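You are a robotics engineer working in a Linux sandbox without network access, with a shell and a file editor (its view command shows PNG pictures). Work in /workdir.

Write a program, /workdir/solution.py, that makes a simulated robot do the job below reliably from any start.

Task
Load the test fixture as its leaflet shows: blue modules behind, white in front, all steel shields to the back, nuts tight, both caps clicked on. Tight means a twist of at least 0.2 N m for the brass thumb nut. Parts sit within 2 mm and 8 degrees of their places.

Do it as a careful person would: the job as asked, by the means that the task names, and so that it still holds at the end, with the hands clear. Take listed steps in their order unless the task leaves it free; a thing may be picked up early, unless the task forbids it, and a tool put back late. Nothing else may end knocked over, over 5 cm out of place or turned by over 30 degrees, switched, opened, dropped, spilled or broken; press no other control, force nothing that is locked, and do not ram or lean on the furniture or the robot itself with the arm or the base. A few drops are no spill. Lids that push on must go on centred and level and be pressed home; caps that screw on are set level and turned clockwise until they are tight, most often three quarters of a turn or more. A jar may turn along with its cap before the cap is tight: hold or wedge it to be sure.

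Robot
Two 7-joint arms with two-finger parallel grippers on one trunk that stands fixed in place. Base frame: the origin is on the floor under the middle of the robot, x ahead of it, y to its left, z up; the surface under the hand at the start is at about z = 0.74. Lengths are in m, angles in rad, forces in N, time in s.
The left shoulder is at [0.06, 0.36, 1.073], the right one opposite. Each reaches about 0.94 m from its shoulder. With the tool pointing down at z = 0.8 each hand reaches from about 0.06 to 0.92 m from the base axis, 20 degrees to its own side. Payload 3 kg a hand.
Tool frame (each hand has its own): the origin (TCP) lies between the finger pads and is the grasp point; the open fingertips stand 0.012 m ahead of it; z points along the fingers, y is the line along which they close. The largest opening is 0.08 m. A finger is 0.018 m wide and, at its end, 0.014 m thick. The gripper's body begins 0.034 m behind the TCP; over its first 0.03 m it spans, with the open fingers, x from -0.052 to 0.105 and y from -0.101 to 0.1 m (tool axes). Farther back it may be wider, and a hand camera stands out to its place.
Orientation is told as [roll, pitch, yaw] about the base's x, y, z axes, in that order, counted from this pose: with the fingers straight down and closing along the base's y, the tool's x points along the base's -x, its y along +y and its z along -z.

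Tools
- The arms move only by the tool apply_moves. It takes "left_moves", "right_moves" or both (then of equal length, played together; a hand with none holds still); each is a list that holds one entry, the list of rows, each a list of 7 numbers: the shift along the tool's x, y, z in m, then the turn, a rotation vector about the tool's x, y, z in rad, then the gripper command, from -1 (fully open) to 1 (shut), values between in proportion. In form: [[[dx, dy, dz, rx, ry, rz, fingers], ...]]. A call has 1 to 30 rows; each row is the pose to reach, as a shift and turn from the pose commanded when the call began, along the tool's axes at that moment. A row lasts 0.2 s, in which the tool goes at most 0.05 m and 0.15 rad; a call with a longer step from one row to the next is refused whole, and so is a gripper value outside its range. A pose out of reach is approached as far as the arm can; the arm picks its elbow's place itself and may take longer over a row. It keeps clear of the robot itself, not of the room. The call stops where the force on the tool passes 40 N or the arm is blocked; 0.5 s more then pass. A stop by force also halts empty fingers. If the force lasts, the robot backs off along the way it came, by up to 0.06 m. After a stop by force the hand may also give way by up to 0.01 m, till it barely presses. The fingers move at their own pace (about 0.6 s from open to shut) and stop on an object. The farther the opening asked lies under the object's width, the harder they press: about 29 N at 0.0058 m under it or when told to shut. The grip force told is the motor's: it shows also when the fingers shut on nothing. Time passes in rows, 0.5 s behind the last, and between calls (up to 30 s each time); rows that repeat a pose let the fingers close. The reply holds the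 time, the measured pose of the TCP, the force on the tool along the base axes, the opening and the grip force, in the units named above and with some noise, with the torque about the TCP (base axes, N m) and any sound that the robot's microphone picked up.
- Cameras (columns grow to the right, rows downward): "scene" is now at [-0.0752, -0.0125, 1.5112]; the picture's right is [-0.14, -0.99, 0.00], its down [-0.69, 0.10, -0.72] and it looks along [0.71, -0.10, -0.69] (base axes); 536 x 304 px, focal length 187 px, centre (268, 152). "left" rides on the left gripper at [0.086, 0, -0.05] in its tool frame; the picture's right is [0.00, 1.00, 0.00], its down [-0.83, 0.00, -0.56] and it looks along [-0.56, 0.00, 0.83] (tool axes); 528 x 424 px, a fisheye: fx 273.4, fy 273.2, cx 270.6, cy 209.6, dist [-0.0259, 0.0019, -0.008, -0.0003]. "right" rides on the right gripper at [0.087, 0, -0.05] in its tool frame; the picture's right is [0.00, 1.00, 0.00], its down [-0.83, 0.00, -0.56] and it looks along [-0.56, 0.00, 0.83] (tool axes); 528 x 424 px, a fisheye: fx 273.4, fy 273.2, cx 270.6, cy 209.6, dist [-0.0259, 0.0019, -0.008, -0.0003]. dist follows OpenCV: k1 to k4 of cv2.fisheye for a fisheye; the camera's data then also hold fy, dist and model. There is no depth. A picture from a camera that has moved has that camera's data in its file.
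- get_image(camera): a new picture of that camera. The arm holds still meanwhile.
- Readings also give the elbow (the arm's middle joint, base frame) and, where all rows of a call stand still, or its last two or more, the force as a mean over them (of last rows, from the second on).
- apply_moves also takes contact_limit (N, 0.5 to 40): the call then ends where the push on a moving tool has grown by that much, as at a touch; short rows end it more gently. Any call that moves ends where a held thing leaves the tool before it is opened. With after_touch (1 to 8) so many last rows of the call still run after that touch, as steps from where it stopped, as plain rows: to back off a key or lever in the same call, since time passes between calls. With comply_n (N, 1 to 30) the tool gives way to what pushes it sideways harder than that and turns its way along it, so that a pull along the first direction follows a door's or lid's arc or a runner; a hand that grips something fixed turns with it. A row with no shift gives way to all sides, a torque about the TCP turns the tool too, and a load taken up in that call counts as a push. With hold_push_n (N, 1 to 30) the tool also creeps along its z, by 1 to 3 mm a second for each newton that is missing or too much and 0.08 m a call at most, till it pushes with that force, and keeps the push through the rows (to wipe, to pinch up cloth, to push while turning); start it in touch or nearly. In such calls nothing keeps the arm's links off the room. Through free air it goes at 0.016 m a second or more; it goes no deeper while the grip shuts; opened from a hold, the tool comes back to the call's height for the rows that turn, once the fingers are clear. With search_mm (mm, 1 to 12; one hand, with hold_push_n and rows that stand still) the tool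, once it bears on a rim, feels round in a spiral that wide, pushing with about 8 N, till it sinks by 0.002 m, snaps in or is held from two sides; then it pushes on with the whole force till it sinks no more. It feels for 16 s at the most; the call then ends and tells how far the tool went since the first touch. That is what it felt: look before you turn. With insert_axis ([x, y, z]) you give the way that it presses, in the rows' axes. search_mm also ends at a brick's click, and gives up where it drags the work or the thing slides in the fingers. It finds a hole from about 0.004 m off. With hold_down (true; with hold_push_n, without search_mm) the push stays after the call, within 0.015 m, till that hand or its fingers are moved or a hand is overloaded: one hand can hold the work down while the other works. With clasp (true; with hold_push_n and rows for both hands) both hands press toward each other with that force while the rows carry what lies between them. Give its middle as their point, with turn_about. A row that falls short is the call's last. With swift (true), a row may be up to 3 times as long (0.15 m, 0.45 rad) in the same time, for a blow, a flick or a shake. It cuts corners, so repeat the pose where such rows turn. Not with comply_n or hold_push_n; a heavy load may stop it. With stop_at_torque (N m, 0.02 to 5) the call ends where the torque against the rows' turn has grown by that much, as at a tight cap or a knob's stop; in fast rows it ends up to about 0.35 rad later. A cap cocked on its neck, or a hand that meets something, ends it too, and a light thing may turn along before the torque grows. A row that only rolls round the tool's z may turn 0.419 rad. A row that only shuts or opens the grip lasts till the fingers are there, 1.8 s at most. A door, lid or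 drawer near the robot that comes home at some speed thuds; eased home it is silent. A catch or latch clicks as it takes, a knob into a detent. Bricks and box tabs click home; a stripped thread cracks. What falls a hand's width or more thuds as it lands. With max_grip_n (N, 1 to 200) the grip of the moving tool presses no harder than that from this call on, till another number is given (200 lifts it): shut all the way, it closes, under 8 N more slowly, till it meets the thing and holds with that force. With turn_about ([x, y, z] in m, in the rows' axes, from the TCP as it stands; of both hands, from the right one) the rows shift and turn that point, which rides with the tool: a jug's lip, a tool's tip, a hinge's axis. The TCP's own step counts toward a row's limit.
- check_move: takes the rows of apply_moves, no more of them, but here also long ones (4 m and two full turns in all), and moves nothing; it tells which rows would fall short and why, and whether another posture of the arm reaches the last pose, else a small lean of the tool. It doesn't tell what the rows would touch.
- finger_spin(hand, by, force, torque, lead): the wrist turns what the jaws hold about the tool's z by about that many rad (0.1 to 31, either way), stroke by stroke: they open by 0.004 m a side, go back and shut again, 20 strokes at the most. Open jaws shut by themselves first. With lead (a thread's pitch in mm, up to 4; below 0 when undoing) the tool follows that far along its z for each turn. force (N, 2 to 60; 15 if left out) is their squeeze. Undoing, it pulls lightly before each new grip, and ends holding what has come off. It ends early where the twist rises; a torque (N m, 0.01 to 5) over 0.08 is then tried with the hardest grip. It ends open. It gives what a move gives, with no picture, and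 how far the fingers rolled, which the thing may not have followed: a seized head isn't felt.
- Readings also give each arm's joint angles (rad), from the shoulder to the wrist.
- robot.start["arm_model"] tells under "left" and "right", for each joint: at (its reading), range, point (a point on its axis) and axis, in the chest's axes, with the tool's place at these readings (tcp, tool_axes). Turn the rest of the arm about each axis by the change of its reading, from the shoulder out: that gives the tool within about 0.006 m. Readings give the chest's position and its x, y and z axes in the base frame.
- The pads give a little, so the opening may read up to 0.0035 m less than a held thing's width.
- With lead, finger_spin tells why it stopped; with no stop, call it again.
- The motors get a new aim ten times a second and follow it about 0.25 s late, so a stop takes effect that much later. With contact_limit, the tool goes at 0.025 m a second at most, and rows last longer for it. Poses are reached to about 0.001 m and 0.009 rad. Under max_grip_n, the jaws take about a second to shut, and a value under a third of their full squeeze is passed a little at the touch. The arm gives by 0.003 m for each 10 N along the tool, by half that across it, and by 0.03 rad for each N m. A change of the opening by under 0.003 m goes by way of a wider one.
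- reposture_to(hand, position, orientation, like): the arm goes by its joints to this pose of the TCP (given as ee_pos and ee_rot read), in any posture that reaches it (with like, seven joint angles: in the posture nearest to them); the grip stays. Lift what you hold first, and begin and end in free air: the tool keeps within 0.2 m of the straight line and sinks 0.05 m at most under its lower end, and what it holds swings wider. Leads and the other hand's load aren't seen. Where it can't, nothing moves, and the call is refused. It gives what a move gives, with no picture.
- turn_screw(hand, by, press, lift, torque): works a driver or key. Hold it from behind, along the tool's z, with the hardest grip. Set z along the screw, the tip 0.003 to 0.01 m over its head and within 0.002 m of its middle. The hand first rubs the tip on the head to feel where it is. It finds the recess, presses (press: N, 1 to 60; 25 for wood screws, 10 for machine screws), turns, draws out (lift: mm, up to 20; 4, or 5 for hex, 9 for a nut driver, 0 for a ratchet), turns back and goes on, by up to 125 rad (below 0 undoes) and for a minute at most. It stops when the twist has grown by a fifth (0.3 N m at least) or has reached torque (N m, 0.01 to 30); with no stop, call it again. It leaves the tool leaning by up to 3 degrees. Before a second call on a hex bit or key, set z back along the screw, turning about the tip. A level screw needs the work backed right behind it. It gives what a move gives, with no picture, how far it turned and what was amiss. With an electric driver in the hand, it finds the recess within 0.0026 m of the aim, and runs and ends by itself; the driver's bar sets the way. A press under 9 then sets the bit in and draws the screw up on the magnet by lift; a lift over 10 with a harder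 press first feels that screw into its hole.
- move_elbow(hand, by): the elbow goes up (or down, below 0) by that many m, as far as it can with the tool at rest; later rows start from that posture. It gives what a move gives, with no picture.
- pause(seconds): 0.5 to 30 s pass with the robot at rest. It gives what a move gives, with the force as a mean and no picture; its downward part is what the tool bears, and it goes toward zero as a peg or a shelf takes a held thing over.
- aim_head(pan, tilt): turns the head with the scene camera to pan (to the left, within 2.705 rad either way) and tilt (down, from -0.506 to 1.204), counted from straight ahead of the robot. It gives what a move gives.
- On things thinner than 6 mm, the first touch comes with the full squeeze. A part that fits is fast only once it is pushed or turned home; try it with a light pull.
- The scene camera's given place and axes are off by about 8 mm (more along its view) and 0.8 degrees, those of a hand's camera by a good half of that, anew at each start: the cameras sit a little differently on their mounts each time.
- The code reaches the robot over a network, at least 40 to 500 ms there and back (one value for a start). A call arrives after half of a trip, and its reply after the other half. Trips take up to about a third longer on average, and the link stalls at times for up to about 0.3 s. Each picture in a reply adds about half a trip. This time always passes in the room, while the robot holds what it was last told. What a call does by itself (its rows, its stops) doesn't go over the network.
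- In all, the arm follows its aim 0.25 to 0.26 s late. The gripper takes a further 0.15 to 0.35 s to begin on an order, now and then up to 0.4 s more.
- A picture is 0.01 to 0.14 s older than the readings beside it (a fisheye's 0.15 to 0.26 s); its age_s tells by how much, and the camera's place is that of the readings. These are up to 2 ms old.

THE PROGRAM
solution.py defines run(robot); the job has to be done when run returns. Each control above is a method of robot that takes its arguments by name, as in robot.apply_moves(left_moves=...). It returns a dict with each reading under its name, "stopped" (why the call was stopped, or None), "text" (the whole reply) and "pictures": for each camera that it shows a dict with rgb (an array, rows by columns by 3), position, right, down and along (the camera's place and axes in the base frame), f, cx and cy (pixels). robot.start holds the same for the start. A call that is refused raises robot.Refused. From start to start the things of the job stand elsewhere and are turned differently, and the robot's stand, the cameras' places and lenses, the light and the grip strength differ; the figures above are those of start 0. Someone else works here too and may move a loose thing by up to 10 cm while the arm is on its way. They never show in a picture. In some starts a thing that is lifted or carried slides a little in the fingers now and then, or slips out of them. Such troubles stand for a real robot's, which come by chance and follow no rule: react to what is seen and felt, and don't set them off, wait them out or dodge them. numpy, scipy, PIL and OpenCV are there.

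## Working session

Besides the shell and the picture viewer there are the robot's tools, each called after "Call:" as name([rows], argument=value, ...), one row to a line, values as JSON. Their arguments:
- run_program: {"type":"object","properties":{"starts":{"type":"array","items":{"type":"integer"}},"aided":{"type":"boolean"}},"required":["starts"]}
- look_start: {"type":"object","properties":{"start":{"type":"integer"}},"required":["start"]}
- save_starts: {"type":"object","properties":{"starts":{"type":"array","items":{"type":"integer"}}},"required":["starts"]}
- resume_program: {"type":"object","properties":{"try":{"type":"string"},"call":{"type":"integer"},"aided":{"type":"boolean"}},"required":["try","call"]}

Start 0 reads:
time_s: 0.0
left_ee_pos: [0.6159, 0.2372, 1.0767]
left_ee_rot: [0.0, 0.0, 0.0]
left_wrist_force: [-1.0, -0.2, 0.8]
left_wrist_torque: [0.0, -0.02, -0.03]
left_width: 0.08
left_grip_force: 0.1
left_joint angles: [0.136, 0.061, 0.084, 1.979, -0.005, 1.103, 0.222]
left_elbow: [0.1608, 0.3405, 1.3824]
right_ee_pos: [0.5926, -0.2882, 1.0692]
right_ee_rot: [0.0, 0.0, 0.0]
right_wrist_force: [0.1, 0.2, 0.1]
right_wrist_torque: [-0.02, 0.01, -0.03]
right_width: 0.0801
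right_grip_force: 0.0
right_joint angles: [0.086, -0.026, 0.049, 2.107, 0.002, 1.063, 0.134]
right_elbow: [0.1327, -0.3493, 1.3909]
chest position: [-0.0001, 0.0001, 1.073]
chest axes: [[1.0, 0.0, 0.0], [0.0, 1.0, 0.0], [0.0, 0.0, 1.0]]
head pan, tilt: [-0.14, 0.768]
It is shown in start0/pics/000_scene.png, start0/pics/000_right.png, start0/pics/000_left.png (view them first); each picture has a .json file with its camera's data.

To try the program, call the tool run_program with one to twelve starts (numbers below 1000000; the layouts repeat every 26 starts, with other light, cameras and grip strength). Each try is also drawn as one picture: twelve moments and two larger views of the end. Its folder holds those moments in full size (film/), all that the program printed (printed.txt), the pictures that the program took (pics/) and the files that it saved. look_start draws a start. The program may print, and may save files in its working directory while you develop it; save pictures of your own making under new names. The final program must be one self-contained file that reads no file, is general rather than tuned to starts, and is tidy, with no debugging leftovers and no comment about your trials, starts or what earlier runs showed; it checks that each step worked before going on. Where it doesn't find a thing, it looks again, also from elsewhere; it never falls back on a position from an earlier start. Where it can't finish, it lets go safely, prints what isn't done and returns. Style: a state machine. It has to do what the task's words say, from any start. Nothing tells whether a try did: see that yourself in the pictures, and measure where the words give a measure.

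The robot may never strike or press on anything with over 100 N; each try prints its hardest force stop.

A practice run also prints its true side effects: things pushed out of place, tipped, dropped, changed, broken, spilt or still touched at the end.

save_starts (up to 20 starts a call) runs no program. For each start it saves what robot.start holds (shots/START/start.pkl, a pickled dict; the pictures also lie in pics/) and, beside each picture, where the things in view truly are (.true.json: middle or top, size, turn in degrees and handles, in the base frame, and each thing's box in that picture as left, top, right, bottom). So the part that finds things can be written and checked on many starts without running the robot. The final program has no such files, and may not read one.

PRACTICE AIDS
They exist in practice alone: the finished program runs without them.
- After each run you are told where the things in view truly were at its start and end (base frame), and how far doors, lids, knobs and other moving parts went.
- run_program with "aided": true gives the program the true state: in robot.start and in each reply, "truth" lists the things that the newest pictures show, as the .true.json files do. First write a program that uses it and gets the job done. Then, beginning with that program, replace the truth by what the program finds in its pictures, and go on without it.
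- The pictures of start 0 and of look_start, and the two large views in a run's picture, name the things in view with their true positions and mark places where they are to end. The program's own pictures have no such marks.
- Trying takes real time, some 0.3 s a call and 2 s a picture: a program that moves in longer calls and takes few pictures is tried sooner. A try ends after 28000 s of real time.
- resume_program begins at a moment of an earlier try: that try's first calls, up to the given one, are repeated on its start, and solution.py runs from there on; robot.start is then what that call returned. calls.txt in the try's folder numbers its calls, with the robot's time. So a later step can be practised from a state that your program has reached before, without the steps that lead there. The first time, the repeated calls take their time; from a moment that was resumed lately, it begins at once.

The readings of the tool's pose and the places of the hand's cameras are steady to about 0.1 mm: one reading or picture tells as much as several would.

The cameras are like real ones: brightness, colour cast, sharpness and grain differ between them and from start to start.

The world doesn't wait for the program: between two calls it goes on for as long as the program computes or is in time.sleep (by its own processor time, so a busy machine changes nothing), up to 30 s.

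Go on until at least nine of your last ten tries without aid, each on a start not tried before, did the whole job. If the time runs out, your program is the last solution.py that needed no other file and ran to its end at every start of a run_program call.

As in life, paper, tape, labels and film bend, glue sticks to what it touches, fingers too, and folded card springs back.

```bash
cd /workdir; ls -laR . | head -50; cat start0/pics/*.json; nproc; python3 -c "import cv2, scipy, numpy; print(cv2.__version__, scipy.__version__, numpy.__version__)"
```

```text
.:
total 16
drwxr-xr-x  4 agent agent 4096 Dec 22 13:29 .
drwxr-xr-x 22 root  root  4096 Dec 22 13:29 ..
drwxr-xr-x  2 agent agent 4096 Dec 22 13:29 pics
drwxr-xr-x  3 agent agent 4096 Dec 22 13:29 start0

./pics:
total 8
drwxr-xr-x 2 agent agent 4096 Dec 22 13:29 .
drwxr-xr-x 4 agent agent 4096 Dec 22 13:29 ..

./start0:
total 12
drwxr-xr-x 3 agent agent 4096 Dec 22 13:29 .
drwxr-xr-x 4 agent agent 4096 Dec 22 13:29 ..
drwxr-xr-x 2 agent agent 4096 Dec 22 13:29 pics

./start0/pics:
total 800
drwxr-xr-x 2 agent agent   4096 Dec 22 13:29 .
drwxr-xr-x 3 agent agent   4096 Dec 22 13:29 ..
-rw-r--r-- 1 agent agent    273 Jan  1  1970 000_left.json
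-rw-r--r-- 1 agent agent 280163 Jan  1  1970 000_left.png
-rw-r--r-- 1 agent agent    272 Jan  1  1970 000_right.json
-rw-r--r-- 1 agent agent 300767 Jan  1  1970 000_right.png
-rw-r--r-- 1 agent agent    201 Jan  1  1970 000_scene.json
-rw-r--r-- 1 agent agent 210182 Jan  1  1970 000_scene.png
{"position": [0.5298, 0.2367, 1.1266], "right": [-0.0009, 1.0, -0.0002], "down": [0.8265, 0.0008, 0.5629], "along": [0.5629, 0.0004, -0.8265], "f": 273.4, "cx": 270.6, "cy": 209.6, "fy": 273.2, "dist": [-0.0259, 0.0019, -0.008, -0.0003], "model": "fisheye", "age_s": 0.185}{"position": [0.5048, -0.2878, 1.1184], "right": [-0.001, 1.0, -0.0001], "down": [0.8265, 0.0009, 0.5629], "along": [0.5629, 0.0005, -0.8265], "f": 273.4, "cx": 270.6, "cy": 209.6, "fy": 273.2, "dist": [-0.0259, 0.0019, -0.008, -0.0003], "model": "fisheye", "age_s": 0.23}{"position": [-0.0752, -0.0125, 1.5112], "right": [-0.1399, -0.9902, 0.0], "down": [-0.6873, 0.0971, -0.7198], "along": [0.7127, -0.1007, -0.6942], "f": 187.4, "cx": 268.0, "cy": 152.0, "age_s": 0.039}2
4.12.0 1.16.1 2.3.5
```

View /workdir/start0/pics/000_scene.png

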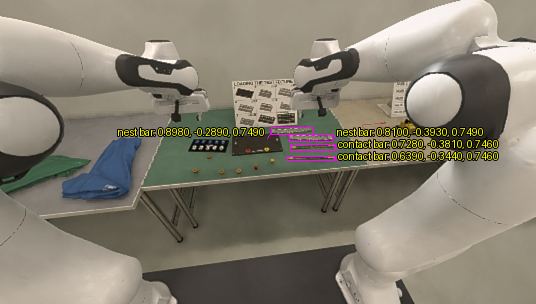

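View /workdir/start0/pics/000_right.png

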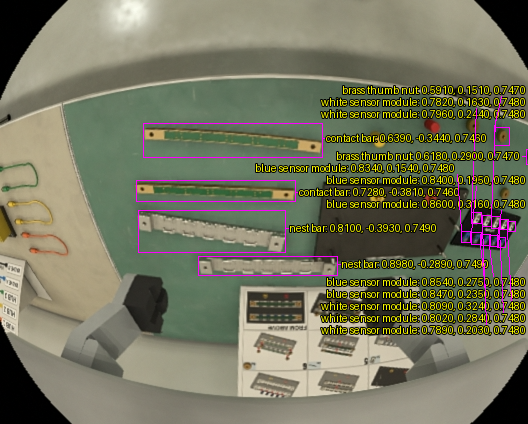

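View /workdir/start0/pics/000_left.png

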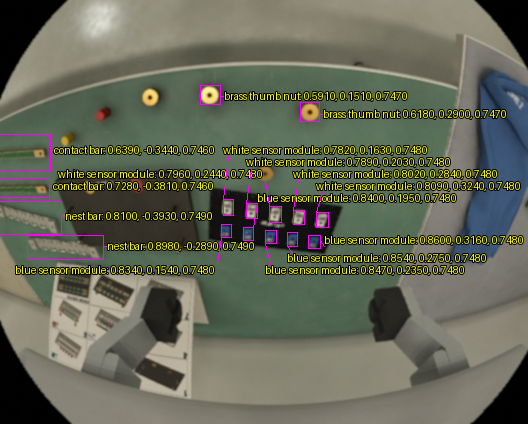

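Call:
save_starts(starts=[0,1,2,3,4,5,6,7,8,9,10,11,12])

```text
shots/0: start.pkl, pics/000_scene.true.json, pics/000_right.true.json, pics/000_left.true.json
shots/1: start.pkl, pics/000_scene.true.json, pics/000_right.true.json, pics/000_left.true.json
shots/2: start.pkl, pics/000_scene.true.json, pics/000_right.true.json, pics/000_left.true.json
shots/3: start.pkl, pics/000_scene.true.json, pics/000_right.true.json, pics/000_left.true.json
shots/4: start.pkl, pics/000_scene.true.json, pics/000_right.true.json, pics/000_left.true.json
shots/5: start.pkl, pics/000_scene.true.json, pics/000_right.true.json, pics/000_left.true.json
shots/6: start.pkl, pics/000_scene.true.json, pics/000_right.true.json, pics/000_left.true.json
shots/7: start.pkl, pics/000_scene.true.json, pics/000_right.true.json, pics/000_left.true.json
shots/8: start.pkl, pics/000_scene.true.json, pics/000_right.true.json, pics/000_left.true.json
shots/9: start.pkl, pics/000_scene.true.json, pics/000_right.true.json, pics/000_left.true.json
shots/10: start.pkl, pics/000_scene.true.json, pics/000_right.true.json, pics/000_left.true.json
shots/11: start.pkl, pics/000_scene.true.json, pics/000_right.true.json, pics/000_left.true.json
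shots/12: start.pkl, pics/000_scene.true.json, pics/000_right.true.json, pics/000_left.true.json
```

Call:
look_start(start=1)

```text
time_s: 0.0
left_ee_pos: [0.5465, 0.2776, 1.0405]
left_ee_rot: [0.0, 0.0, 0.0]
left_wrist_force: [-0.8, 0.9, -0.4]
left_wrist_torque: [-0.01, -0.02, 0.0]
left_width: 0.0802
left_grip_force: 0.0
left_joint angles: [0.091, -0.126, 0.075, 2.299, 0.012, 0.969, 0.159]
left_elbow: [0.0988, 0.3483, 1.3961]
right_ee_pos: [0.5463, -0.2286, 1.0863]
right_ee_rot: [0.0, 0.0, 0.0]
right_wrist_force: [-0.2, 0.1, 0.1]
right_wrist_torque: [0.03, -0.02, 0.0]
right_width: 0.08
right_grip_force: 0.1
right_joint angles: [0.168, -0.141, 0.094, 2.192, 0.016, 1.091, 0.253]
right_elbow: [0.0933, -0.3453, 1.3965]
chest position: [-0.0, -0.0, 1.0731]
chest axes: [[1.0, -0.0004, 0.0], [0.0004, 1.0, 0.0], [0.0, 0.0, 1.0]]
head pan, tilt: [-0.133, 0.764]
pictures: runs/002_start1/pics/000_scene.png, runs/002_start1/pics/000_right.png, runs/002_start1/pics/000_left.png
```

```bash
cd /workdir; for c in scene right left; do echo $c; cat shots/0/pics/000_$c.true.json; echo; done; python3 -c "
import pickle
d=pickle.load(open('shots/0/start.pkl','rb'))
for k,v in d.items():
    if k=='pictures':
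        for c,p in v.items(): print(c,{a:(b if a!='rgb' else b.shape) for a,b in p.items()})
    else: print(k,repr(v))
"
```

```text
scene
{"time_s": 0.0, "things": [{"name": "nest bar", "centre": [0.898, -0.289, 0.749], "size": [0.268, 0.034, 0.017], "yaw": -91.0, "tilt": 0, "foot_top_z": [0.74, 0.757], "box": [271, 127, 312, 134]}, {"name": "contact bar", "centre": [0.728, -0.381, 0.746], "size": [0.268, 0.016, 0.011], "yaw": -93.0, "tilt": 0, "foot_top_z": [0.74, 0.751], "box": [290, 144, 334, 150]}, {"name": "blue sensor module", "centre": [0.86, 0.316, 0.748], "size": [0.015, 0.026, 0.009], "yaw": -99.0, "tilt": 0, "foot_top_z": [0.744, 0.753]}, {"name": "blue sensor module", "centre": [0.854, 0.275, 0.748], "size": [0.015, 0.026, 0.009], "yaw": -99.0, "tilt": 0, "foot_top_z": [0.744, 0.753]}, {"name": "blue sensor module", "centre": [0.847, 0.235, 0.748], "size": [0.015, 0.026, 0.009], "yaw": -99.0, "tilt": 0, "foot_top_z": [0.744, 0.753]}, {"name": "blue sensor module", "centre": [0.84, 0.195, 0.748], "size": [0.015, 0.026, 0.009], "yaw": -99.0, "tilt": 0, "foot_top_z": [0.744, 0.753]}, {"name": "blue sensor module", "centre": [0.834, 0.154, 0.748], "size": [0.015, 0.026, 0.009], "yaw": -99.0, "tilt": 0, "foot_top_z": [0.744, 0.753]}, {"name": "nest bar", "centre": [0.81, -0.393, 0.749], "size": [0.268, 0.034, 0.017], "yaw": -100.0, "tilt": 0, "foot_top_z": [0.74, 0.757], "box": [289, 134, 332, 141]}, {"name": "contact bar", "centre": [0.639, -0.344, 0.746], "size": [0.268, 0.016, 0.011], "yaw": -96.0, "tilt": 0, "foot_top_z": [0.74, 0.751], "box": [287, 156, 334, 160]}, {"name": "white sensor module", "centre": [0.809, 0.324, 0.748], "size": [0.015, 0.026, 0.009], "yaw": 81.0, "tilt": 0, "foot_top_z": [0.744, 0.753]}, {"name": "white sensor module", "centre": [0.802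, 0.284, 0.748], "size": [0.015, 0.026, 0.009], "yaw": 81.0, "tilt": 0, "foot_top_z": [0.744, 0.753]}, {"name": "white sensor module", "centre": [0.796, 0.244, 0.748], "size": [0.015, 0.026, 0.009], "yaw": 81.0, "tilt": 0, "foot_top_z": [0.744, 0.753]}, {"name": "white sensor module", "centre": [0.789, 0.203, 0.748], "size": [0.015, 0.026, 0.009], "yaw": 81.0, "tilt": 0, "foot_top_z": [0.744, 0.753]}, {"name": "white sensor module", "centre": [0.782, 0.163, 0.748], "size": [0.015, 0.026, 0.009], "yaw": 81.0, "tilt": 0, "foot_top_z": [0.744, 0.753]}, {"name": "brass thumb nut", "centre": [0.618, 0.29, 0.747], "size": [0.026, 0.025, 0.015], "yaw": -90.0, "tilt": 0, "foot_top_z": [0.74, 0.755]}, {"name": "brass thumb nut", "centre": [0.591, 0.151, 0.747], "size": [0.026, 0.025, 0.015], "yaw": -123.0, "tilt": 0, "foot_top_z": [0.74, 0.755]}]}
right
{"time_s": 0.0, "things": [{"name": "nest bar", "centre": [0.898, -0.289, 0.749], "size": [0.268, 0.034, 0.017], "yaw": -91.0, "tilt": 0, "foot_top_z": [0.74, 0.757], "box": [198, 256, 337, 275]}, {"name": "contact bar", "centre": [0.728, -0.381, 0.746], "size": [0.268, 0.016, 0.011], "yaw": -93.0, "tilt": 0, "foot_top_z": [0.74, 0.751], "box": [136, 180, 295, 201]}, {"name": "blue sensor module", "centre": [0.86, 0.316, 0.748], "size": [0.015, 0.026, 0.009], "yaw": -99.0, "tilt": 0, "foot_top_z": [0.744, 0.753], "box": [497, 237, 505, 247]}, {"name": "blue sensor module", "centre": [0.854, 0.275, 0.748], "size": [0.015, 0.026, 0.009], "yaw": -99.0, "tilt": 0, "foot_top_z": [0.744, 0.753], "box": [489, 235, 498, 246]}, {"name": "blue sensor module", "centre": [0.847, 0.235, 0.748], "size": [0.015, 0.026, 0.009], "yaw": -99.0, "tilt": 0, "foot_top_z": [0.744, 0.753], "box": [480, 234, 490, 245]}, {"name": "blue sensor module", "centre":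 [0.84, 0.195, 0.748], "size": [0.015, 0.026, 0.009], "yaw": -99.0, "tilt": 0, "foot_top_z": [0.744, 0.753], "box": [471, 232, 481, 244]}, {"name": "blue sensor module", "centre": [0.834, 0.154, 0.748], "size": [0.015, 0.026, 0.009], "yaw": -99.0, "tilt": 0, "foot_top_z": [0.744, 0.753], "box": [461, 231, 470, 242]}, {"name": "nest bar", "centre": [0.81, -0.393, 0.749], "size": [0.268, 0.034, 0.017], "yaw": -100.0, "tilt": 0, "foot_top_z": [0.74, 0.757], "box": [138, 210, 285, 252]}, {"name": "contact bar", "centre": [0.639, -0.344, 0.746], "size": [0.268, 0.016, 0.011], "yaw": -96.0, "tilt": 0, "foot_top_z": [0.74, 0.751], "box": [143, 123, 322, 157]}, {"name": "white sensor module", "centre": [0.809, 0.324, 0.748], "size": [0.015, 0.026, 0.009], "yaw": 81.0, "tilt": 0, "foot_top_z": [0.744, 0.753], "box": [507, 221, 515, 231]}, {"name": "white sensor module", "centre": [0.802, 0.284, 0.748], "size": [0.015, 0.026, 0.009], "yaw": 81.0, "tilt": 0, "foot_top_z": [0.744, 0.753], "box": [499, 219, 508, 229]}, {"name": "white sensor module", "centre": [0.796, 0.244, 0.748], "size": [0.015, 0.026, 0.009], "yaw": 81.0, "tilt": 0, "foot_top_z": [0.744, 0.753], "box": [491, 216, 500, 228]}, {"name": "white sensor module", "centre": [0.789, 0.203, 0.748], "size": [0.015, 0.026, 0.009], "yaw": 81.0, "tilt": 0, "foot_top_z": [0.744, 0.753], "box": [482, 215, 491, 226]}, {"name": "white sensor module", "centre": [0.782, 0.163, 0.748], "size": [0.015, 0.026, 0.009], "yaw": 81.0, "tilt": 0, "foot_top_z": [0.744, 0.753], "box": [471, 212, 481, 223]}, {"name": "brass thumb nut", "centre": [0.618, 0.29, 0.747], "size": [0.026, 0.025, 0.015], "yaw": -90.0, "tilt": 0, "foot_top_z": [0.74, 0.755], "box": [526, 149, 537, 164]}, {"name": "brass thumb nut", "centre": [0.591, 0.151, 0.747], "size":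 [0.026, 0.025, 0.015], "yaw": -123.0, "tilt": 0, "foot_top_z": [0.74, 0.755], "box": [494, 127, 509, 145]}]}
left
{"time_s": 0.0, "things": [{"name": "nest bar", "centre": [0.898, -0.289, 0.749], "size": [0.268, 0.034, 0.017], "yaw": -91.0, "tilt": 0, "foot_top_z": [0.74, 0.757], "box": [27, 235, 103, 259]}, {"name": "contact bar", "centre": [0.728, -0.381, 0.746], "size": [0.268, 0.016, 0.011], "yaw": -93.0, "tilt": 0, "foot_top_z": [0.74, 0.751], "box": [-8, 178, 49, 197]}, {"name": "blue sensor module", "centre": [0.86, 0.316, 0.748], "size": [0.015, 0.026, 0.009], "yaw": -99.0, "tilt": 0, "foot_top_z": [0.744, 0.753], "box": [308, 235, 320, 248]}, {"name": "blue sensor module", "centre": [0.854, 0.275, 0.748], "size": [0.015, 0.026, 0.009], "yaw": -99.0, "tilt": 0, "foot_top_z": [0.744, 0.753], "box": [287, 232, 297, 246]}, {"name": "blue sensor module", "centre": [0.847, 0.235, 0.748], "size": [0.015, 0.026, 0.009], "yaw": -99.0, "tilt": 0, "foot_top_z": [0.744, 0.753], "box": [265, 230, 276, 243]}, {"name": "blue sensor module", "centre": [0.84, 0.195, 0.748], "size": [0.015, 0.026, 0.009], "yaw": -99.0, "tilt": 0, "foot_top_z": [0.744, 0.753], "box": [243, 227, 253, 240]}, {"name": "blue sensor module", "centre": [0.834, 0.154, 0.748], "size": [0.015, 0.026, 0.009], "yaw": -99.0, "tilt": 0, "foot_top_z": [0.744, 0.753], "box": [221, 224, 231, 237]}, {"name": "nest bar", "centre": [0.81, -0.393, 0.749], "size": [0.268, 0.034, 0.017], "yaw": -100.0, "tilt": 0, "foot_top_z": [0.74, 0.757], "box": [-3, 201, 61, 234]}, {"name": "contact bar", "centre": [0.639, -0.344, 0.746], "size": [0.268, 0.016, 0.011], "yaw": -96.0, "tilt": 0, "foot_top_z": [0.74, 0.751], "box": [-15, 134, 50, 171]}, {"name": "white sensor module", "centre": [0.809, 0.324, 0.748], "size": [0.015,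 0.026, 0.009], "yaw": 81.0, "tilt": 0, "foot_top_z": [0.744, 0.753], "box": [316, 212, 328, 227]}, {"name": "white sensor module", "centre": [0.802, 0.284, 0.748], "size": [0.015, 0.026, 0.009], "yaw": 81.0, "tilt": 0, "foot_top_z": [0.744, 0.753], "box": [293, 210, 304, 224]}, {"name": "white sensor module", "centre": [0.796, 0.244, 0.748], "size": [0.015, 0.026, 0.009], "yaw": 81.0, "tilt": 0, "foot_top_z": [0.744, 0.753], "box": [269, 206, 281, 222]}, {"name": "white sensor module", "centre": [0.789, 0.203, 0.748], "size": [0.015, 0.026, 0.009], "yaw": 81.0, "tilt": 0, "foot_top_z": [0.744, 0.753], "box": [246, 203, 257, 218]}, {"name": "white sensor module", "centre": [0.782, 0.163, 0.748], "size": [0.015, 0.026, 0.009], "yaw": 81.0, "tilt": 0, "foot_top_z": [0.744, 0.753], "box": [223, 199, 233, 215]}, {"name": "brass thumb nut", "centre": [0.618, 0.29, 0.747], "size": [0.026, 0.025, 0.015], "yaw": -90.0, "tilt": 0, "foot_top_z": [0.74, 0.755], "box": [300, 102, 319, 121]}, {"name": "brass thumb nut", "centre": [0.591, 0.151, 0.747], "size": [0.026, 0.025, 0.015], "yaw": -123.0, "tilt": 0, "foot_top_z": [0.74, 0.755], "box": [200, 85, 220, 104]}]}
stopped None
text 'time_s: 0.0\nleft_ee_pos: [0.6159, 0.2372, 1.0767]\nleft_ee_rot: [0.0, 0.0, 0.0]\nleft_wrist_force: [-1.0, -0.2, 0.8]\nleft_wrist_torque: [0.0, -0.02, -0.03]\nleft_width: 0.08\nleft_grip_force: 0.1\nleft_joint angles: [0.136, 0.061, 0.084, 1.979, -0.005, 1.103, 0.222]\nleft_elbow: [0.1608, 0.3405, 1.3824]\nright_ee_pos: [0.5926, -0.2882, 1.0692]\nright_ee_rot: [0.0, 0.0, 0.0]\nright_wrist_force: [0.1, 0.2, 0.1]\nright_wrist_torque: [-0.02, 0.01, -0.03]\nright_width: 0.0801\nright_grip_force: 0.0\nright_joint angles: [0.086, -0.026, 0.049, 2.107, 0.002, 1.063, 0.134]\nright_elbow: [0.1327, -0.3493, 1.3909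]\nchest position: [-0.0001, 0.0001, 1.073]\nchest axes: [[1.0, 0.0, 0.0], [0.0, 1.0, 0.0], [0.0, 0.0, 1.0]]\nhead pan, tilt: [-0.14, 0.768]'
time_s 0.0
left_ee_pos [0.6159, 0.2372, 1.0767]
left_ee_rot [0.0, 0.0, 0.0]
left_wrist_force [-1.0, -0.2, 0.8]
left_wrist_torque [0.0, -0.02, -0.03]
left_width 0.08
left_grip_force 0.1
left_joint angles [0.136, 0.061, 0.084, 1.979, -0.005, 1.103, 0.222]
left_elbow [0.1608, 0.3405, 1.3824]
right_ee_pos [0.5926, -0.2882, 1.0692]
right_ee_rot [0.0, 0.0, 0.0]
right_wrist_force [0.1, 0.2, 0.1]
right_wrist_torque [-0.02, 0.01, -0.03]
right_width 0.0801
right_grip_force 0.0
right_joint angles [0.086, -0.026, 0.049, 2.107, 0.002, 1.063, 0.134]
right_elbow [0.1327, -0.3493, 1.3909]
chest position [-0.0001, 0.0001, 1.073]
chest axes [[1.0, 0.0, 0.0], [0.0, 1.0, 0.0], [0.0, 0.0, 1.0]]
head pan, tilt [-0.14, 0.768]
scene {'position': array([-0.0752, -0.0125,  1.5112]), 'right': array([-0.1399, -0.9902,  0.    ]), 'down': array([-0.6873,  0.0971, -0.7198]), 'along': array([ 0.7127, -0.1007, -0.6942]), 'f': 187.4, 'cx': 268.0, 'cy': 152.0, 'age_s': 0.039, 'rgb': (304, 536, 3)}
right {'position': array([ 0.5048, -0.2878,  1.1184]), 'right': array([-1.e-03,  1.e+00, -1.e-04]), 'down': array([0.8265, 0.0009, 0.5629]), 'along': array([ 5.629e-01,  5.000e-04, -8.265e-01]), 'f': 273.4, 'cx': 270.6, 'cy': 209.6, 'fy': 273.2, 'dist': array([-0.0259,  0.0019, -0.008 , -0.0003]), 'model': 'fisheye', 'age_s': 0.23, 'rgb': (424, 528, 3)}
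left {'position': array([0.5298, 0.2367, 1.1266]), 'right': array([-9.e-04,  1.e+00, -2.e-04]), 'down': array([8.265e-01, 8.000e-04, 5.629e-01]), 'along': array([ 5.629e-01,  4.000e-04, -8.265e-01]), 'f': 273.4, 'cx': 270.6, 'cy': 209.6, 'fy': 273.2, 'dist': array([-0.0259,  0.0019, -0.008 , -0.0003]), 'model': 'fisheye', 'age_s': 0.185, 'rgb': (424, 528, 3)}
arm_model {'left': {'at': [0.13526, 0.06074, 0.08378, 1.97885, -0.00559, 1.10235, 0.22148], 'range': [[-2.86234, 2.86234], [-1.72788, 1.72788], [-2.86234, 2.86234], [0.10472, 3.03687], [-2.86234, 2.86234], [-0.57596, 3.12414], [-3.64774, 2.07694]], 'point': [[0.06, 0.36, 0.0], [0.06, 0.36, 0.0], [0.079, 0.3574, 0.3154], [0.1594, 0.3395, 0.3104], [0.5301, 0.2565, 0.2107], [0.5301, 0.2565, 0.2107], [0.6159, 0.2372, 0.1037]], 'axis': [[0.0, 0.0, -1.0], [0.1349, 0.9909, 0.0], [-0.0601, 0.0082, -0.9982], [0.2171, 0.9761, -0.0051], [-0.8705, 0.196, 0.4515], [0.2196, 0.9756, 0.0], [0.0, 0.0, 1.0]], 'slides': [False, False, False, False, False, False, False], 'tcp': [0.6159, 0.2372, 0.0037], 'tool_axes': [[-1.0, 0.0, 0.0], [0.0, 1.0, 0.0], [0.0, 0.0, -1.0]]}, 'right': {'at': [0.08552, -0.02688, 0.04869, 2.10591, 0.0014, 1.06238, 0.13352], 'range': [[-2.86234, 2.86234], [-1.72788, 1.72788], [-2.86234, 2.86234], [0.10472, 3.03687], [-2.86234, 2.86234], [-0.57596, 3.12414], [-3.64774, 2.07694]], 'point': [[0.06, -0.36, 0.0], [0.06, -0.36, 0.0], [0.0516, -0.3607, 0.3159], [0.1333, -0.3497, 0.3181], [0.5055, -0.2996, 0.2033], [0.5055, -0.2996, 0.2033], [0.5927, -0.2879, 0.0963]], 'axis': [[0.0, 0.0, 1.0], [-0.0855, 0.9963, 0.0], [-0.0267, -0.0023, 0.9996], [-0.1338, 0.991, -0.0013], [0.8658, 0.1163, -0.4867], [-0.1331, 0.9911, 0.0], [0.0, 0.0, -1.0]], 'slides': [False, False, False, False, False, False, False], 'tcp': [0.5927, -0.2879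, -0.0037], 'tool_axes': [[-1.0, 0.0, 0.0], [0.0, 1.0, 0.0], [0.0, 0.0, -1.0]]}}
```

Call:
save_starts(starts=[13,14,15,16,17,18,19,20,21,22,23,24,25])

```text
shots/13: start.pkl, pics/000_scene.true.json, pics/000_right.true.json, pics/000_left.true.json
shots/14: start.pkl, pics/000_scene.true.json, pics/000_right.true.json, pics/000_left.true.json
shots/15: start.pkl, pics/000_scene.true.json, pics/000_right.true.json, pics/000_left.true.json
shots/16: start.pkl, pics/000_scene.true.json, pics/000_right.true.json, pics/000_left.true.json
shots/17: start.pkl, pics/000_scene.true.json, pics/000_right.true.json, pics/000_left.true.json
shots/18: start.pkl, pics/000_scene.true.json, pics/000_right.true.json, pics/000_left.true.json
shots/19: start.pkl, pics/000_scene.true.json, pics/000_right.true.json, pics/000_left.true.json
shots/20: start.pkl, pics/000_scene.true.json, pics/000_right.true.json, pics/000_left.true.json
shots/21: start.pkl, pics/000_scene.true.json, pics/000_right.true.json, pics/000_left.true.json
shots/22: start.pkl, pics/000_scene.true.json, pics/000_right.true.json, pics/000_left.true.json
shots/23: start.pkl, pics/000_scene.true.json, pics/000_right.true.json, pics/000_left.true.json
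shots/24: start.pkl, pics/000_scene.true.json, pics/000_right.true.json, pics/000_left.true.json
shots/25: start.pkl, pics/000_scene.true.json, pics/000_right.true.json, pics/000_left.true.json
```

```bash
cd /workdir; mkdir -p tools view; cat > tools/mont.py <<'E'
import pickle,sys,numpy as np,cv2
def load(s): return pickle.load(open(f'shots/{s}/start.pkl','rb'))
rows=[]
for s in map(int,sys.argv[2:]):
    d=load(s)['pictures']
    sc=cv2.resize(d['scene']['rgb'][70:200,170:370],None,fx=424/130,fy=424/130,interpolation=cv2.INTER_CUBIC)[:424]
    rows.append(np.hstack([d['left']['rgb'][::-1,::-1],d['right']['rgb'][::-1,::-1],sc]))
cv2.imwrite(sys.argv[1],np.vstack(rows)[...,::-1])
E
python3 tools/mont.py view/a.png 0 1 2
python3 - <<'E'
import json
for s in range(26):
    T={}
    for c in ['scene','left','right']:
        for t in json.load(open(f'/workdir/shots/{s}/pics/000_{c}.true.json'))['things']:
            T[(t['name'],tuple(t['centre']))]=t
    print(s)
    for n in sorted(set(k[0] for k in T)):
        L=[t for k,t in T.items() if k[0]==n]
        if 'module' in n:
            L.sort(key=lambda t:t['centre'][1]); print('  ',n[:5],len(L),L[0]['centre'],L[-1]['centre'],L[0]['size'],[t['yaw'] for t in L])
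        else: print('  ',n[:7],L[0]['size'],[(t['centre'],t['yaw']) for t in L])
E
```

```text
0
   blue  5 [0.834, 0.154, 0.748] [0.86, 0.316, 0.748] [0.015, 0.026, 0.009] [-99.0, -99.0, -99.0, -99.0, -99.0]
   brass t [0.026, 0.025, 0.015] [([0.618, 0.29, 0.747], -90.0), ([0.591, 0.151, 0.747], -123.0)]
   contact [0.268, 0.016, 0.011] [([0.728, -0.381, 0.746], -93.0), ([0.639, -0.344, 0.746], -96.0)]
   nest ba [0.268, 0.034, 0.017] [([0.898, -0.289, 0.749], -91.0), ([0.81, -0.393, 0.749], -100.0)]
   white 5 [0.782, 0.163, 0.748] [0.809, 0.324, 0.748] [0.015, 0.026, 0.009] [81.0, 81.0, 81.0, 81.0, 81.0]
1
   blue  5 [0.824, 0.214, 0.748] [0.841, 0.377, 0.748] [0.015, 0.026, 0.009] [-96.0, -96.0, -96.0, -96.0, -96.0]
   brass t [0.026, 0.025, 0.015] [([0.592, 0.275, 0.747], -94.0), ([0.656, 0.146, 0.747], -55.0)]
   contact [0.268, 0.016, 0.011] [([0.743, -0.383, 0.746], -98.0), ([0.676, -0.282, 0.746], -94.0)]
   nest ba [0.268, 0.034, 0.017] [([0.901, -0.251, 0.749], -91.0), ([0.828, -0.371, 0.749], -93.0)]
   white 5 [0.772, 0.219, 0.748] [0.789, 0.382, 0.748] [0.015, 0.026, 0.009] [84.0, 84.0, 84.0, 84.0, 84.0]
2
   blue  5 [0.823, 0.203, 0.748] [0.839, 0.366, 0.748] [0.015, 0.026, 0.009] [-95.0, -95.0, -95.0, -95.0, -95.0]
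   brass t [0.026, 0.025, 0.015] [([0.588, 0.235, 0.747], -86.0), ([0.651, 0.229, 0.747], -114.0)]
   contact [0.268, 0.016, 0.011] [([0.628, -0.356, 0.746], -94.0), ([0.698, -0.337, 0.746], -89.0)]
   nest ba [0.268, 0.034, 0.017] [([0.913, -0.402, 0.749], -84.0), ([0.802, -0.36, 0.749], -84.0)]
   white 5 [0.772, 0.208, 0.748] [0.787, 0.371, 0.748] [0.015, 0.026, 0.009] [85.0, 85.0, 85.0, 85.0, 85.0]
3
   blue  5 [0.818, 0.137, 0.748] [0.814, 0.301, 0.748] [0.015, 0.026, 0.009] [-88.0, -88.0, -88.0, -88.0, -88.0]
   brass t [0.026, 0.025, 0.015] [([0.595, 0.315, 0.747], -54.0), ([0.69, 0.311, 0.747], -105.0)]
   contact [0.268, 0.016, 0.011] [([0.742, -0.394, 0.746], -95.0), ([0.588, -0.34, 0.746], -93.0)]
   nest ba [0.268, 0.034, 0.017] [([0.897, -0.356, 0.749], -83.0), ([0.813, -0.336, 0.749], -96.0)]
   white 5 [0.766, 0.135, 0.748] [0.762, 0.299, 0.748] [0.015, 0.026, 0.009] [92.0, 92.0, 92.0, 92.0, 92.0]
4
   blue  5 [0.827, 0.157, 0.748] [0.828, 0.321, 0.748] [0.015, 0.026, 0.009] [-90.0, -90.0, -90.0, -90.0, -90.0]
   brass t [0.026, 0.025, 0.015] [([0.682, 0.375, 0.747], -89.0), ([0.649, 0.261, 0.747], -92.0)]
   contact [0.268, 0.016, 0.011] [([0.727, -0.342, 0.746], -86.0), ([0.624, -0.289, 0.746], -71.0)]
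   nest ba [0.268, 0.034, 0.017] [([0.889, -0.384, 0.749], -92.0), ([0.805, -0.353, 0.749], -94.0)]
   white 5 [0.775, 0.157, 0.748] [0.776, 0.321, 0.748] [0.015, 0.026, 0.009] [90.0, 90.0, 90.0, 90.0, 90.0]
5
   blue  5 [0.818, 0.19, 0.748] [0.866, 0.347, 0.748] [0.015, 0.026, 0.009] [-107.0, -107.0, -107.0, -107.0, -107.0]
   brass t [0.026, 0.025, 0.015] [([0.594, 0.321, 0.747], -107.0), ([0.669, 0.252, 0.747], -124.0)]
   contact [0.268, 0.016, 0.011] [([0.636, -0.316, 0.746], -93.0), ([0.682, -0.303, 0.746], -90.0)]
   nest ba [0.268, 0.034, 0.017] [([0.882, -0.387, 0.749], -90.0), ([0.804, -0.394, 0.749], -81.0)]
   white 5 [0.768, 0.205, 0.748] [0.817, 0.362, 0.748] [0.015, 0.026, 0.009] [73.0, 73.0, 73.0, 73.0, 73.0]
6
   blue  5 [0.837, 0.214, 0.748] [0.84, 0.378, 0.748] [0.015, 0.026, 0.009] [-91.0, -91.0, -91.0, -91.0, -91.0]
   brass t [0.026, 0.025, 0.015] [([0.686, 0.357, 0.747], -79.0), ([0.652, 0.159, 0.747], -108.0)]
   contact [0.268, 0.016, 0.011] [([0.731, -0.368, 0.746], -84.0), ([0.628, -0.349, 0.746], -73.0)]
   nest ba [0.268, 0.034, 0.017] [([0.883, -0.402, 0.749], -87.0), ([0.811, -0.389, 0.749], -97.0)]
   white 5 [0.785, 0.215, 0.748] [0.788, 0.379, 0.748] [0.015, 0.026, 0.009] [89.0, 89.0, 89.0, 89.0, 89.0]
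7
   blue  5 [0.825, 0.179, 0.748] [0.829, 0.343, 0.748] [0.015, 0.026, 0.009] [-91.0, -91.0, -91.0, -91.0, -91.0]
   brass t [0.026, 0.025, 0.015] [([0.633, 0.25, 0.747], -114.0), ([0.645, 0.298, 0.747], -80.0)]
   contact [0.268, 0.016, 0.011] [([0.729, -0.358, 0.746], -94.0), ([0.673, -0.321, 0.746], -94.0)]
   nest ba [0.268, 0.034, 0.017] [([0.934, -0.345, 0.749], -67.0), ([0.787, -0.361, 0.749], -89.0)]
   white 5 [0.773, 0.18, 0.748] [0.777, 0.344, 0.748] [0.015, 0.026, 0.009] [89.0, 89.0, 89.0, 89.0, 89.0]
8
   blue  5 [0.838, 0.213, 0.748] [0.82, 0.376, 0.748] [0.015, 0.026, 0.009] [-84.0, -84.0, -84.0, -84.0, -84.0]
   brass t [0.026, 0.025, 0.015] [([0.59, 0.251, 0.747], -77.0), ([0.654, 0.25, 0.747], -82.0)]
   contact [0.268, 0.016, 0.011] [([0.755, -0.341, 0.746], -94.0), ([0.681, -0.402, 0.746], -77.0)]
   nest ba [0.268, 0.034, 0.017] [([0.882, -0.338, 0.749], -88.0), ([0.817, -0.37, 0.749], -92.0)]
   white 5 [0.786, 0.207, 0.748] [0.768, 0.37, 0.748] [0.015, 0.026, 0.009] [96.0, 96.0, 96.0, 96.0, 96.0]
9
   blue  5 [0.839, 0.19, 0.748] [0.86, 0.352, 0.748] [0.015, 0.026, 0.009] [-98.0, -98.0, -98.0, -98.0, -98.0]
   brass t [0.026, 0.025, 0.015] [([0.611, 0.315, 0.747], -97.0), ([0.633, 0.171, 0.747], -122.0)]
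   contact [0.268, 0.016, 0.011] [([0.738, -0.379, 0.746], -92.0), ([0.591, -0.322, 0.746], -88.0)]
   nest ba [0.268, 0.034, 0.017] [([0.895, -0.4, 0.749], -96.0), ([0.788, -0.357, 0.749], -89.0)]
   white 5 [0.787, 0.197, 0.748] [0.809, 0.359, 0.748] [0.015, 0.026, 0.009] [82.0, 82.0, 82.0, 82.0, 82.0]
10
   blue  5 [0.822, 0.144, 0.748] [0.844, 0.306, 0.748] [0.015, 0.026, 0.009] [-98.0, -98.0, -98.0, -98.0, -98.0]
   brass t [0.026, 0.025, 0.015] [([0.688, 0.319, 0.747], -96.0), ([0.644, 0.142, 0.747], -84.0)]
   contact [0.268, 0.016, 0.011] [([0.728, -0.395, 0.746], -85.0), ([0.626, -0.378, 0.746], -75.0)]
   nest ba [0.268, 0.034, 0.017] [([0.936, -0.371, 0.749], -107.0), ([0.819, -0.388, 0.749], -91.0)]
   white 5 [0.771, 0.151, 0.748] [0.793, 0.313, 0.748] [0.015, 0.026, 0.009] [82.0, 82.0, 82.0, 82.0, 82.0]
11
   blue  5 [0.871, 0.185, 0.748] [0.833, 0.344, 0.748] [0.015, 0.026, 0.009] [-76.0, -76.0, -76.0, -76.0, -76.0]
   brass t [0.026, 0.025, 0.015] [([0.626, 0.308, 0.747], -103.0), ([0.709, 0.277, 0.747], -96.0)]
   contact [0.268, 0.016, 0.011] [([0.639, -0.366, 0.746], -90.0), ([0.678, -0.296, 0.746], -89.0)]
   nest ba [0.268, 0.034, 0.017] [([0.881, -0.394, 0.749], -95.0), ([0.798, -0.354, 0.749], -96.0)]
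   white 5 [0.821, 0.172, 0.748] [0.782, 0.332, 0.748] [0.015, 0.026, 0.009] [104.0, 104.0, 104.0, 104.0, 104.0]
12
   blue  5 [0.828, 0.146, 0.748] [0.864, 0.306, 0.748] [0.015, 0.026, 0.009] [-103.0, -103.0, -103.0, -103.0, -103.0]
   brass t [0.026, 0.025, 0.015] [([0.589, 0.316, 0.747], -126.0), ([0.623, 0.155, 0.747], -115.0)]
   contact [0.268, 0.016, 0.011] [([0.739, -0.363, 0.746], -93.0), ([0.646, -0.308, 0.746], -114.0)]
   nest ba [0.268, 0.034, 0.017] [([0.906, -0.388, 0.749], -77.0), ([0.806, -0.374, 0.749], -95.0)]
   white 5 [0.777, 0.158, 0.748] [0.814, 0.318, 0.748] [0.015, 0.026, 0.009] [77.0, 77.0, 77.0, 77.0, 77.0]
13
   blue  5 [0.826, 0.179, 0.748] [0.822, 0.343, 0.748] [0.015, 0.026, 0.009] [-89.0, -89.0, -89.0, -89.0, -89.0]
   brass t [0.026, 0.025, 0.015] [([0.632, 0.327, 0.747], -66.0), ([0.611, 0.279, 0.747], -105.0)]
   contact [0.268, 0.016, 0.011] [([0.767, -0.412, 0.746], -90.0), ([0.614, -0.343, 0.746], -105.0)]
   nest ba [0.268, 0.034, 0.017] [([0.91, -0.283, 0.749], -88.0), ([0.845, -0.376, 0.749], -87.0)]
   white 5 [0.774, 0.178, 0.748] [0.77, 0.342, 0.748] [0.015, 0.026, 0.009] [91.0, 91.0, 91.0, 91.0, 91.0]
14
   blue  5 [0.852, 0.188, 0.748] [0.826, 0.35, 0.748] [0.015, 0.026, 0.009] [-81.0, -81.0, -81.0, -81.0, -81.0]
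   brass t [0.026, 0.025, 0.015] [([0.652, 0.209, 0.747], -112.0), ([0.663, 0.3, 0.747], -104.0)]
   contact [0.268, 0.016, 0.011] [([0.737, -0.359, 0.746], -86.0), ([0.624, -0.363, 0.746], -75.0)]
   nest ba [0.268, 0.034, 0.017] [([0.924, -0.393, 0.749], -73.0), ([0.813, -0.385, 0.749], -95.0)]
   white 5 [0.801, 0.18, 0.748] [0.775, 0.342, 0.748] [0.015, 0.026, 0.009] [99.0, 99.0, 99.0, 99.0, 99.0]
15
   blue  5 [0.823, 0.163, 0.748] [0.851, 0.325, 0.748] [0.015, 0.026, 0.009] [-100.0, -100.0, -100.0, -100.0, -100.0]
   brass t [0.026, 0.025, 0.015] [([0.651, 0.26, 0.747], -87.0), ([0.639, 0.192, 0.747], -83.0)]
   contact [0.268, 0.016, 0.011] [([0.621, -0.332, 0.746], -78.0), ([0.715, -0.345, 0.746], -99.0)]
   nest ba [0.268, 0.034, 0.017] [([0.917, -0.367, 0.749], -107.0), ([0.802, -0.39, 0.749], -86.0)]
   white 5 [0.772, 0.172, 0.748] [0.799, 0.334, 0.748] [0.015, 0.026, 0.009] [80.0, 80.0, 80.0, 80.0, 80.0]
16
   blue  5 [0.872, 0.18, 0.748] [0.821, 0.336, 0.748] [0.015, 0.026, 0.009] [-72.0, -72.0, -72.0, -72.0, -72.0]
   brass t [0.026, 0.025, 0.015] [([0.615, 0.227, 0.747], -55.0), ([0.701, 0.313, 0.747], -84.0)]
   contact [0.268, 0.016, 0.011] [([0.744, -0.365, 0.746], -80.0), ([0.611, -0.28, 0.746], -84.0)]
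   nest ba [0.268, 0.034, 0.017] [([0.944, -0.362, 0.749], -87.0), ([0.844, -0.373, 0.749], -101.0)]
   white 5 [0.822, 0.164, 0.748] [0.772, 0.32, 0.748] [0.015, 0.026, 0.009] [108.0, 108.0, 108.0, 108.0, 108.0]
17
   blue  5 [0.851, 0.143, 0.748] [0.829, 0.305, 0.748] [0.015, 0.026, 0.009] [-82.0, -82.0, -82.0, -82.0, -82.0]
   brass t [0.026, 0.025, 0.015] [([0.608, 0.252, 0.747], -118.0), ([0.7, 0.278, 0.747], -117.0)]
   contact [0.268, 0.016, 0.011] [([0.748, -0.347, 0.746], -94.0), ([0.669, -0.359, 0.746], -97.0)]
   nest ba [0.268, 0.034, 0.017] [([0.897, -0.41, 0.749], -89.0), ([0.828, -0.384, 0.749], -87.0)]
   white 5 [0.8, 0.136, 0.748] [0.778, 0.299, 0.748] [0.015, 0.026, 0.009] [98.0, 98.0, 98.0, 98.0, 98.0]
18
   blue  5 [0.824, 0.166, 0.748] [0.846, 0.328, 0.748] [0.015, 0.026, 0.009] [-98.0, -98.0, -98.0, -98.0, -98.0]
   brass t [0.026, 0.025, 0.015] [([0.614, 0.323, 0.747], -92.0), ([0.632, 0.142, 0.747], -63.0)]
   contact [0.268, 0.016, 0.011] [([0.739, -0.335, 0.746], -89.0), ([0.658, -0.4, 0.746], -84.0)]
   nest ba [0.268, 0.034, 0.017] [([0.927, -0.4, 0.749], -85.0), ([0.819, -0.391, 0.749], -88.0)]
   white 5 [0.772, 0.173, 0.748] [0.794, 0.335, 0.748] [0.015, 0.026, 0.009] [82.0, 82.0, 82.0, 82.0, 82.0]
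19
   blue  5 [0.86, 0.155, 0.748] [0.824, 0.315, 0.748] [0.015, 0.026, 0.009] [-77.0, -77.0, -77.0, -77.0, -77.0]
   brass t [0.026, 0.025, 0.015] [([0.605, 0.318, 0.747], -122.0), ([0.687, 0.275, 0.747], -85.0)]
   contact [0.268, 0.016, 0.011] [([0.753, -0.338, 0.746], -90.0), ([0.64, -0.381, 0.746], -86.0)]
   nest ba [0.268, 0.034, 0.017] [([0.893, -0.372, 0.749], -91.0), ([0.818, -0.404, 0.749], -98.0)]
   white 5 [0.809, 0.144, 0.748] [0.773, 0.304, 0.748] [0.015, 0.026, 0.009] [103.0, 103.0, 103.0, 103.0, 103.0]
20
   blue  5 [0.835, 0.188, 0.748] [0.823, 0.352, 0.748] [0.015, 0.026, 0.009] [-86.0, -86.0, -86.0, -86.0, -86.0]
   brass t [0.026, 0.025, 0.015] [([0.639, 0.282, 0.747], -117.0), ([0.607, 0.178, 0.747], -81.0)]
   contact [0.268, 0.016, 0.011] [([0.736, -0.354, 0.746], -86.0), ([0.645, -0.279, 0.746], -88.0)]
   nest ba [0.268, 0.034, 0.017] [([0.876, -0.385, 0.749], -88.0), ([0.787, -0.396, 0.749], -91.0)]
   white 5 [0.783, 0.184, 0.748] [0.771, 0.348, 0.748] [0.015, 0.026, 0.009] [94.0, 94.0, 94.0, 94.0, 94.0]
21
   blue  5 [0.844, 0.216, 0.748] [0.832, 0.379, 0.748] [0.015, 0.026, 0.009] [-86.0, -86.0, -86.0, -86.0, -86.0]
   brass t [0.026, 0.025, 0.015] [([0.66, 0.302, 0.747], -102.0), ([0.659, 0.213, 0.747], -82.0)]
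   contact [0.268, 0.016, 0.011] [([0.727, -0.37, 0.746], -89.0), ([0.578, -0.324, 0.746], -88.0)]
   nest ba [0.268, 0.034, 0.017] [([0.891, -0.372, 0.749], -90.0), ([0.814, -0.344, 0.749], -85.0)]
   white 5 [0.792, 0.212, 0.748] [0.78, 0.376, 0.748] [0.015, 0.026, 0.009] [94.0, 94.0, 94.0, 94.0, 94.0]
22
   blue  5 [0.83, 0.157, 0.748] [0.836, 0.321, 0.748] [0.015, 0.026, 0.009] [-92.0, -92.0, -92.0, -92.0, -92.0]
   brass t [0.026, 0.025, 0.015] [([0.601, 0.283, 0.747], -89.0), ([0.703, 0.254, 0.747], -125.0)]
   contact [0.268, 0.016, 0.011] [([0.634, -0.341, 0.746], -93.0), ([0.714, -0.365, 0.746], -108.0)]
   nest ba [0.268, 0.034, 0.017] [([0.93, -0.381, 0.749], -73.0), ([0.815, -0.365, 0.749], -90.0)]
   white 5 [0.778, 0.159, 0.748] [0.785, 0.323, 0.748] [0.015, 0.026, 0.009] [88.0, 88.0, 88.0, 88.0, 88.0]
23
   blue  5 [0.83, 0.208, 0.748] [0.821, 0.372, 0.748] [0.015, 0.026, 0.009] [-87.0, -87.0, -87.0, -87.0, -87.0]
   brass t [0.026, 0.025, 0.015] [([0.652, 0.251, 0.747], -83.0), ([0.629, 0.175, 0.747], -88.0)]
   contact [0.268, 0.016, 0.011] [([0.722, -0.394, 0.746], -92.0), ([0.611, -0.238, 0.746], -91.0)]
   nest ba [0.268, 0.034, 0.017] [([0.885, -0.339, 0.749], -97.0), ([0.8, -0.358, 0.749], -85.0)]
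   white 5 [0.778, 0.205, 0.748] [0.769, 0.369, 0.748] [0.015, 0.026, 0.009] [93.0, 93.0, 93.0, 93.0, 93.0]
24
   blue  5 [0.846, 0.182, 0.748] [0.825, 0.344, 0.748] [0.015, 0.026, 0.009] [-83.0, -83.0, -83.0, -83.0, -83.0]
   brass t [0.026, 0.025, 0.015] [([0.598, 0.329, 0.747], -73.0), ([0.604, 0.276, 0.747], -91.0)]
   contact [0.268, 0.016, 0.011] [([0.735, -0.362, 0.746], -99.0), ([0.651, -0.359, 0.746], -80.0)]
   nest ba [0.268, 0.034, 0.017] [([0.909, -0.403, 0.749], -77.0), ([0.816, -0.401, 0.749], -86.0)]
   white 5 [0.794, 0.175, 0.748] [0.773, 0.338, 0.748] [0.015, 0.026, 0.009] [97.0, 97.0, 97.0, 97.0, 97.0]
25
   blue  5 [0.863, 0.206, 0.748] [0.83, 0.367, 0.748] [0.015, 0.026, 0.009] [-78.0, -78.0, -78.0, -78.0, -78.0]
   brass t [0.026, 0.025, 0.015] [([0.608, 0.213, 0.747], -76.0), ([0.669, 0.262, 0.747], -98.0)]
   contact [0.268, 0.016, 0.011] [([0.731, -0.375, 0.746], -92.0), ([0.652, -0.315, 0.746], -83.0)]
   nest ba [0.268, 0.034, 0.017] [([0.934, -0.378, 0.749], -105.0), ([0.785, -0.36, 0.749], -89.0)]
   white 5 [0.812, 0.196, 0.748] [0.779, 0.356, 0.748] [0.015, 0.026, 0.009] [102.0, 102.0, 102.0, 102.0, 102.0]
```

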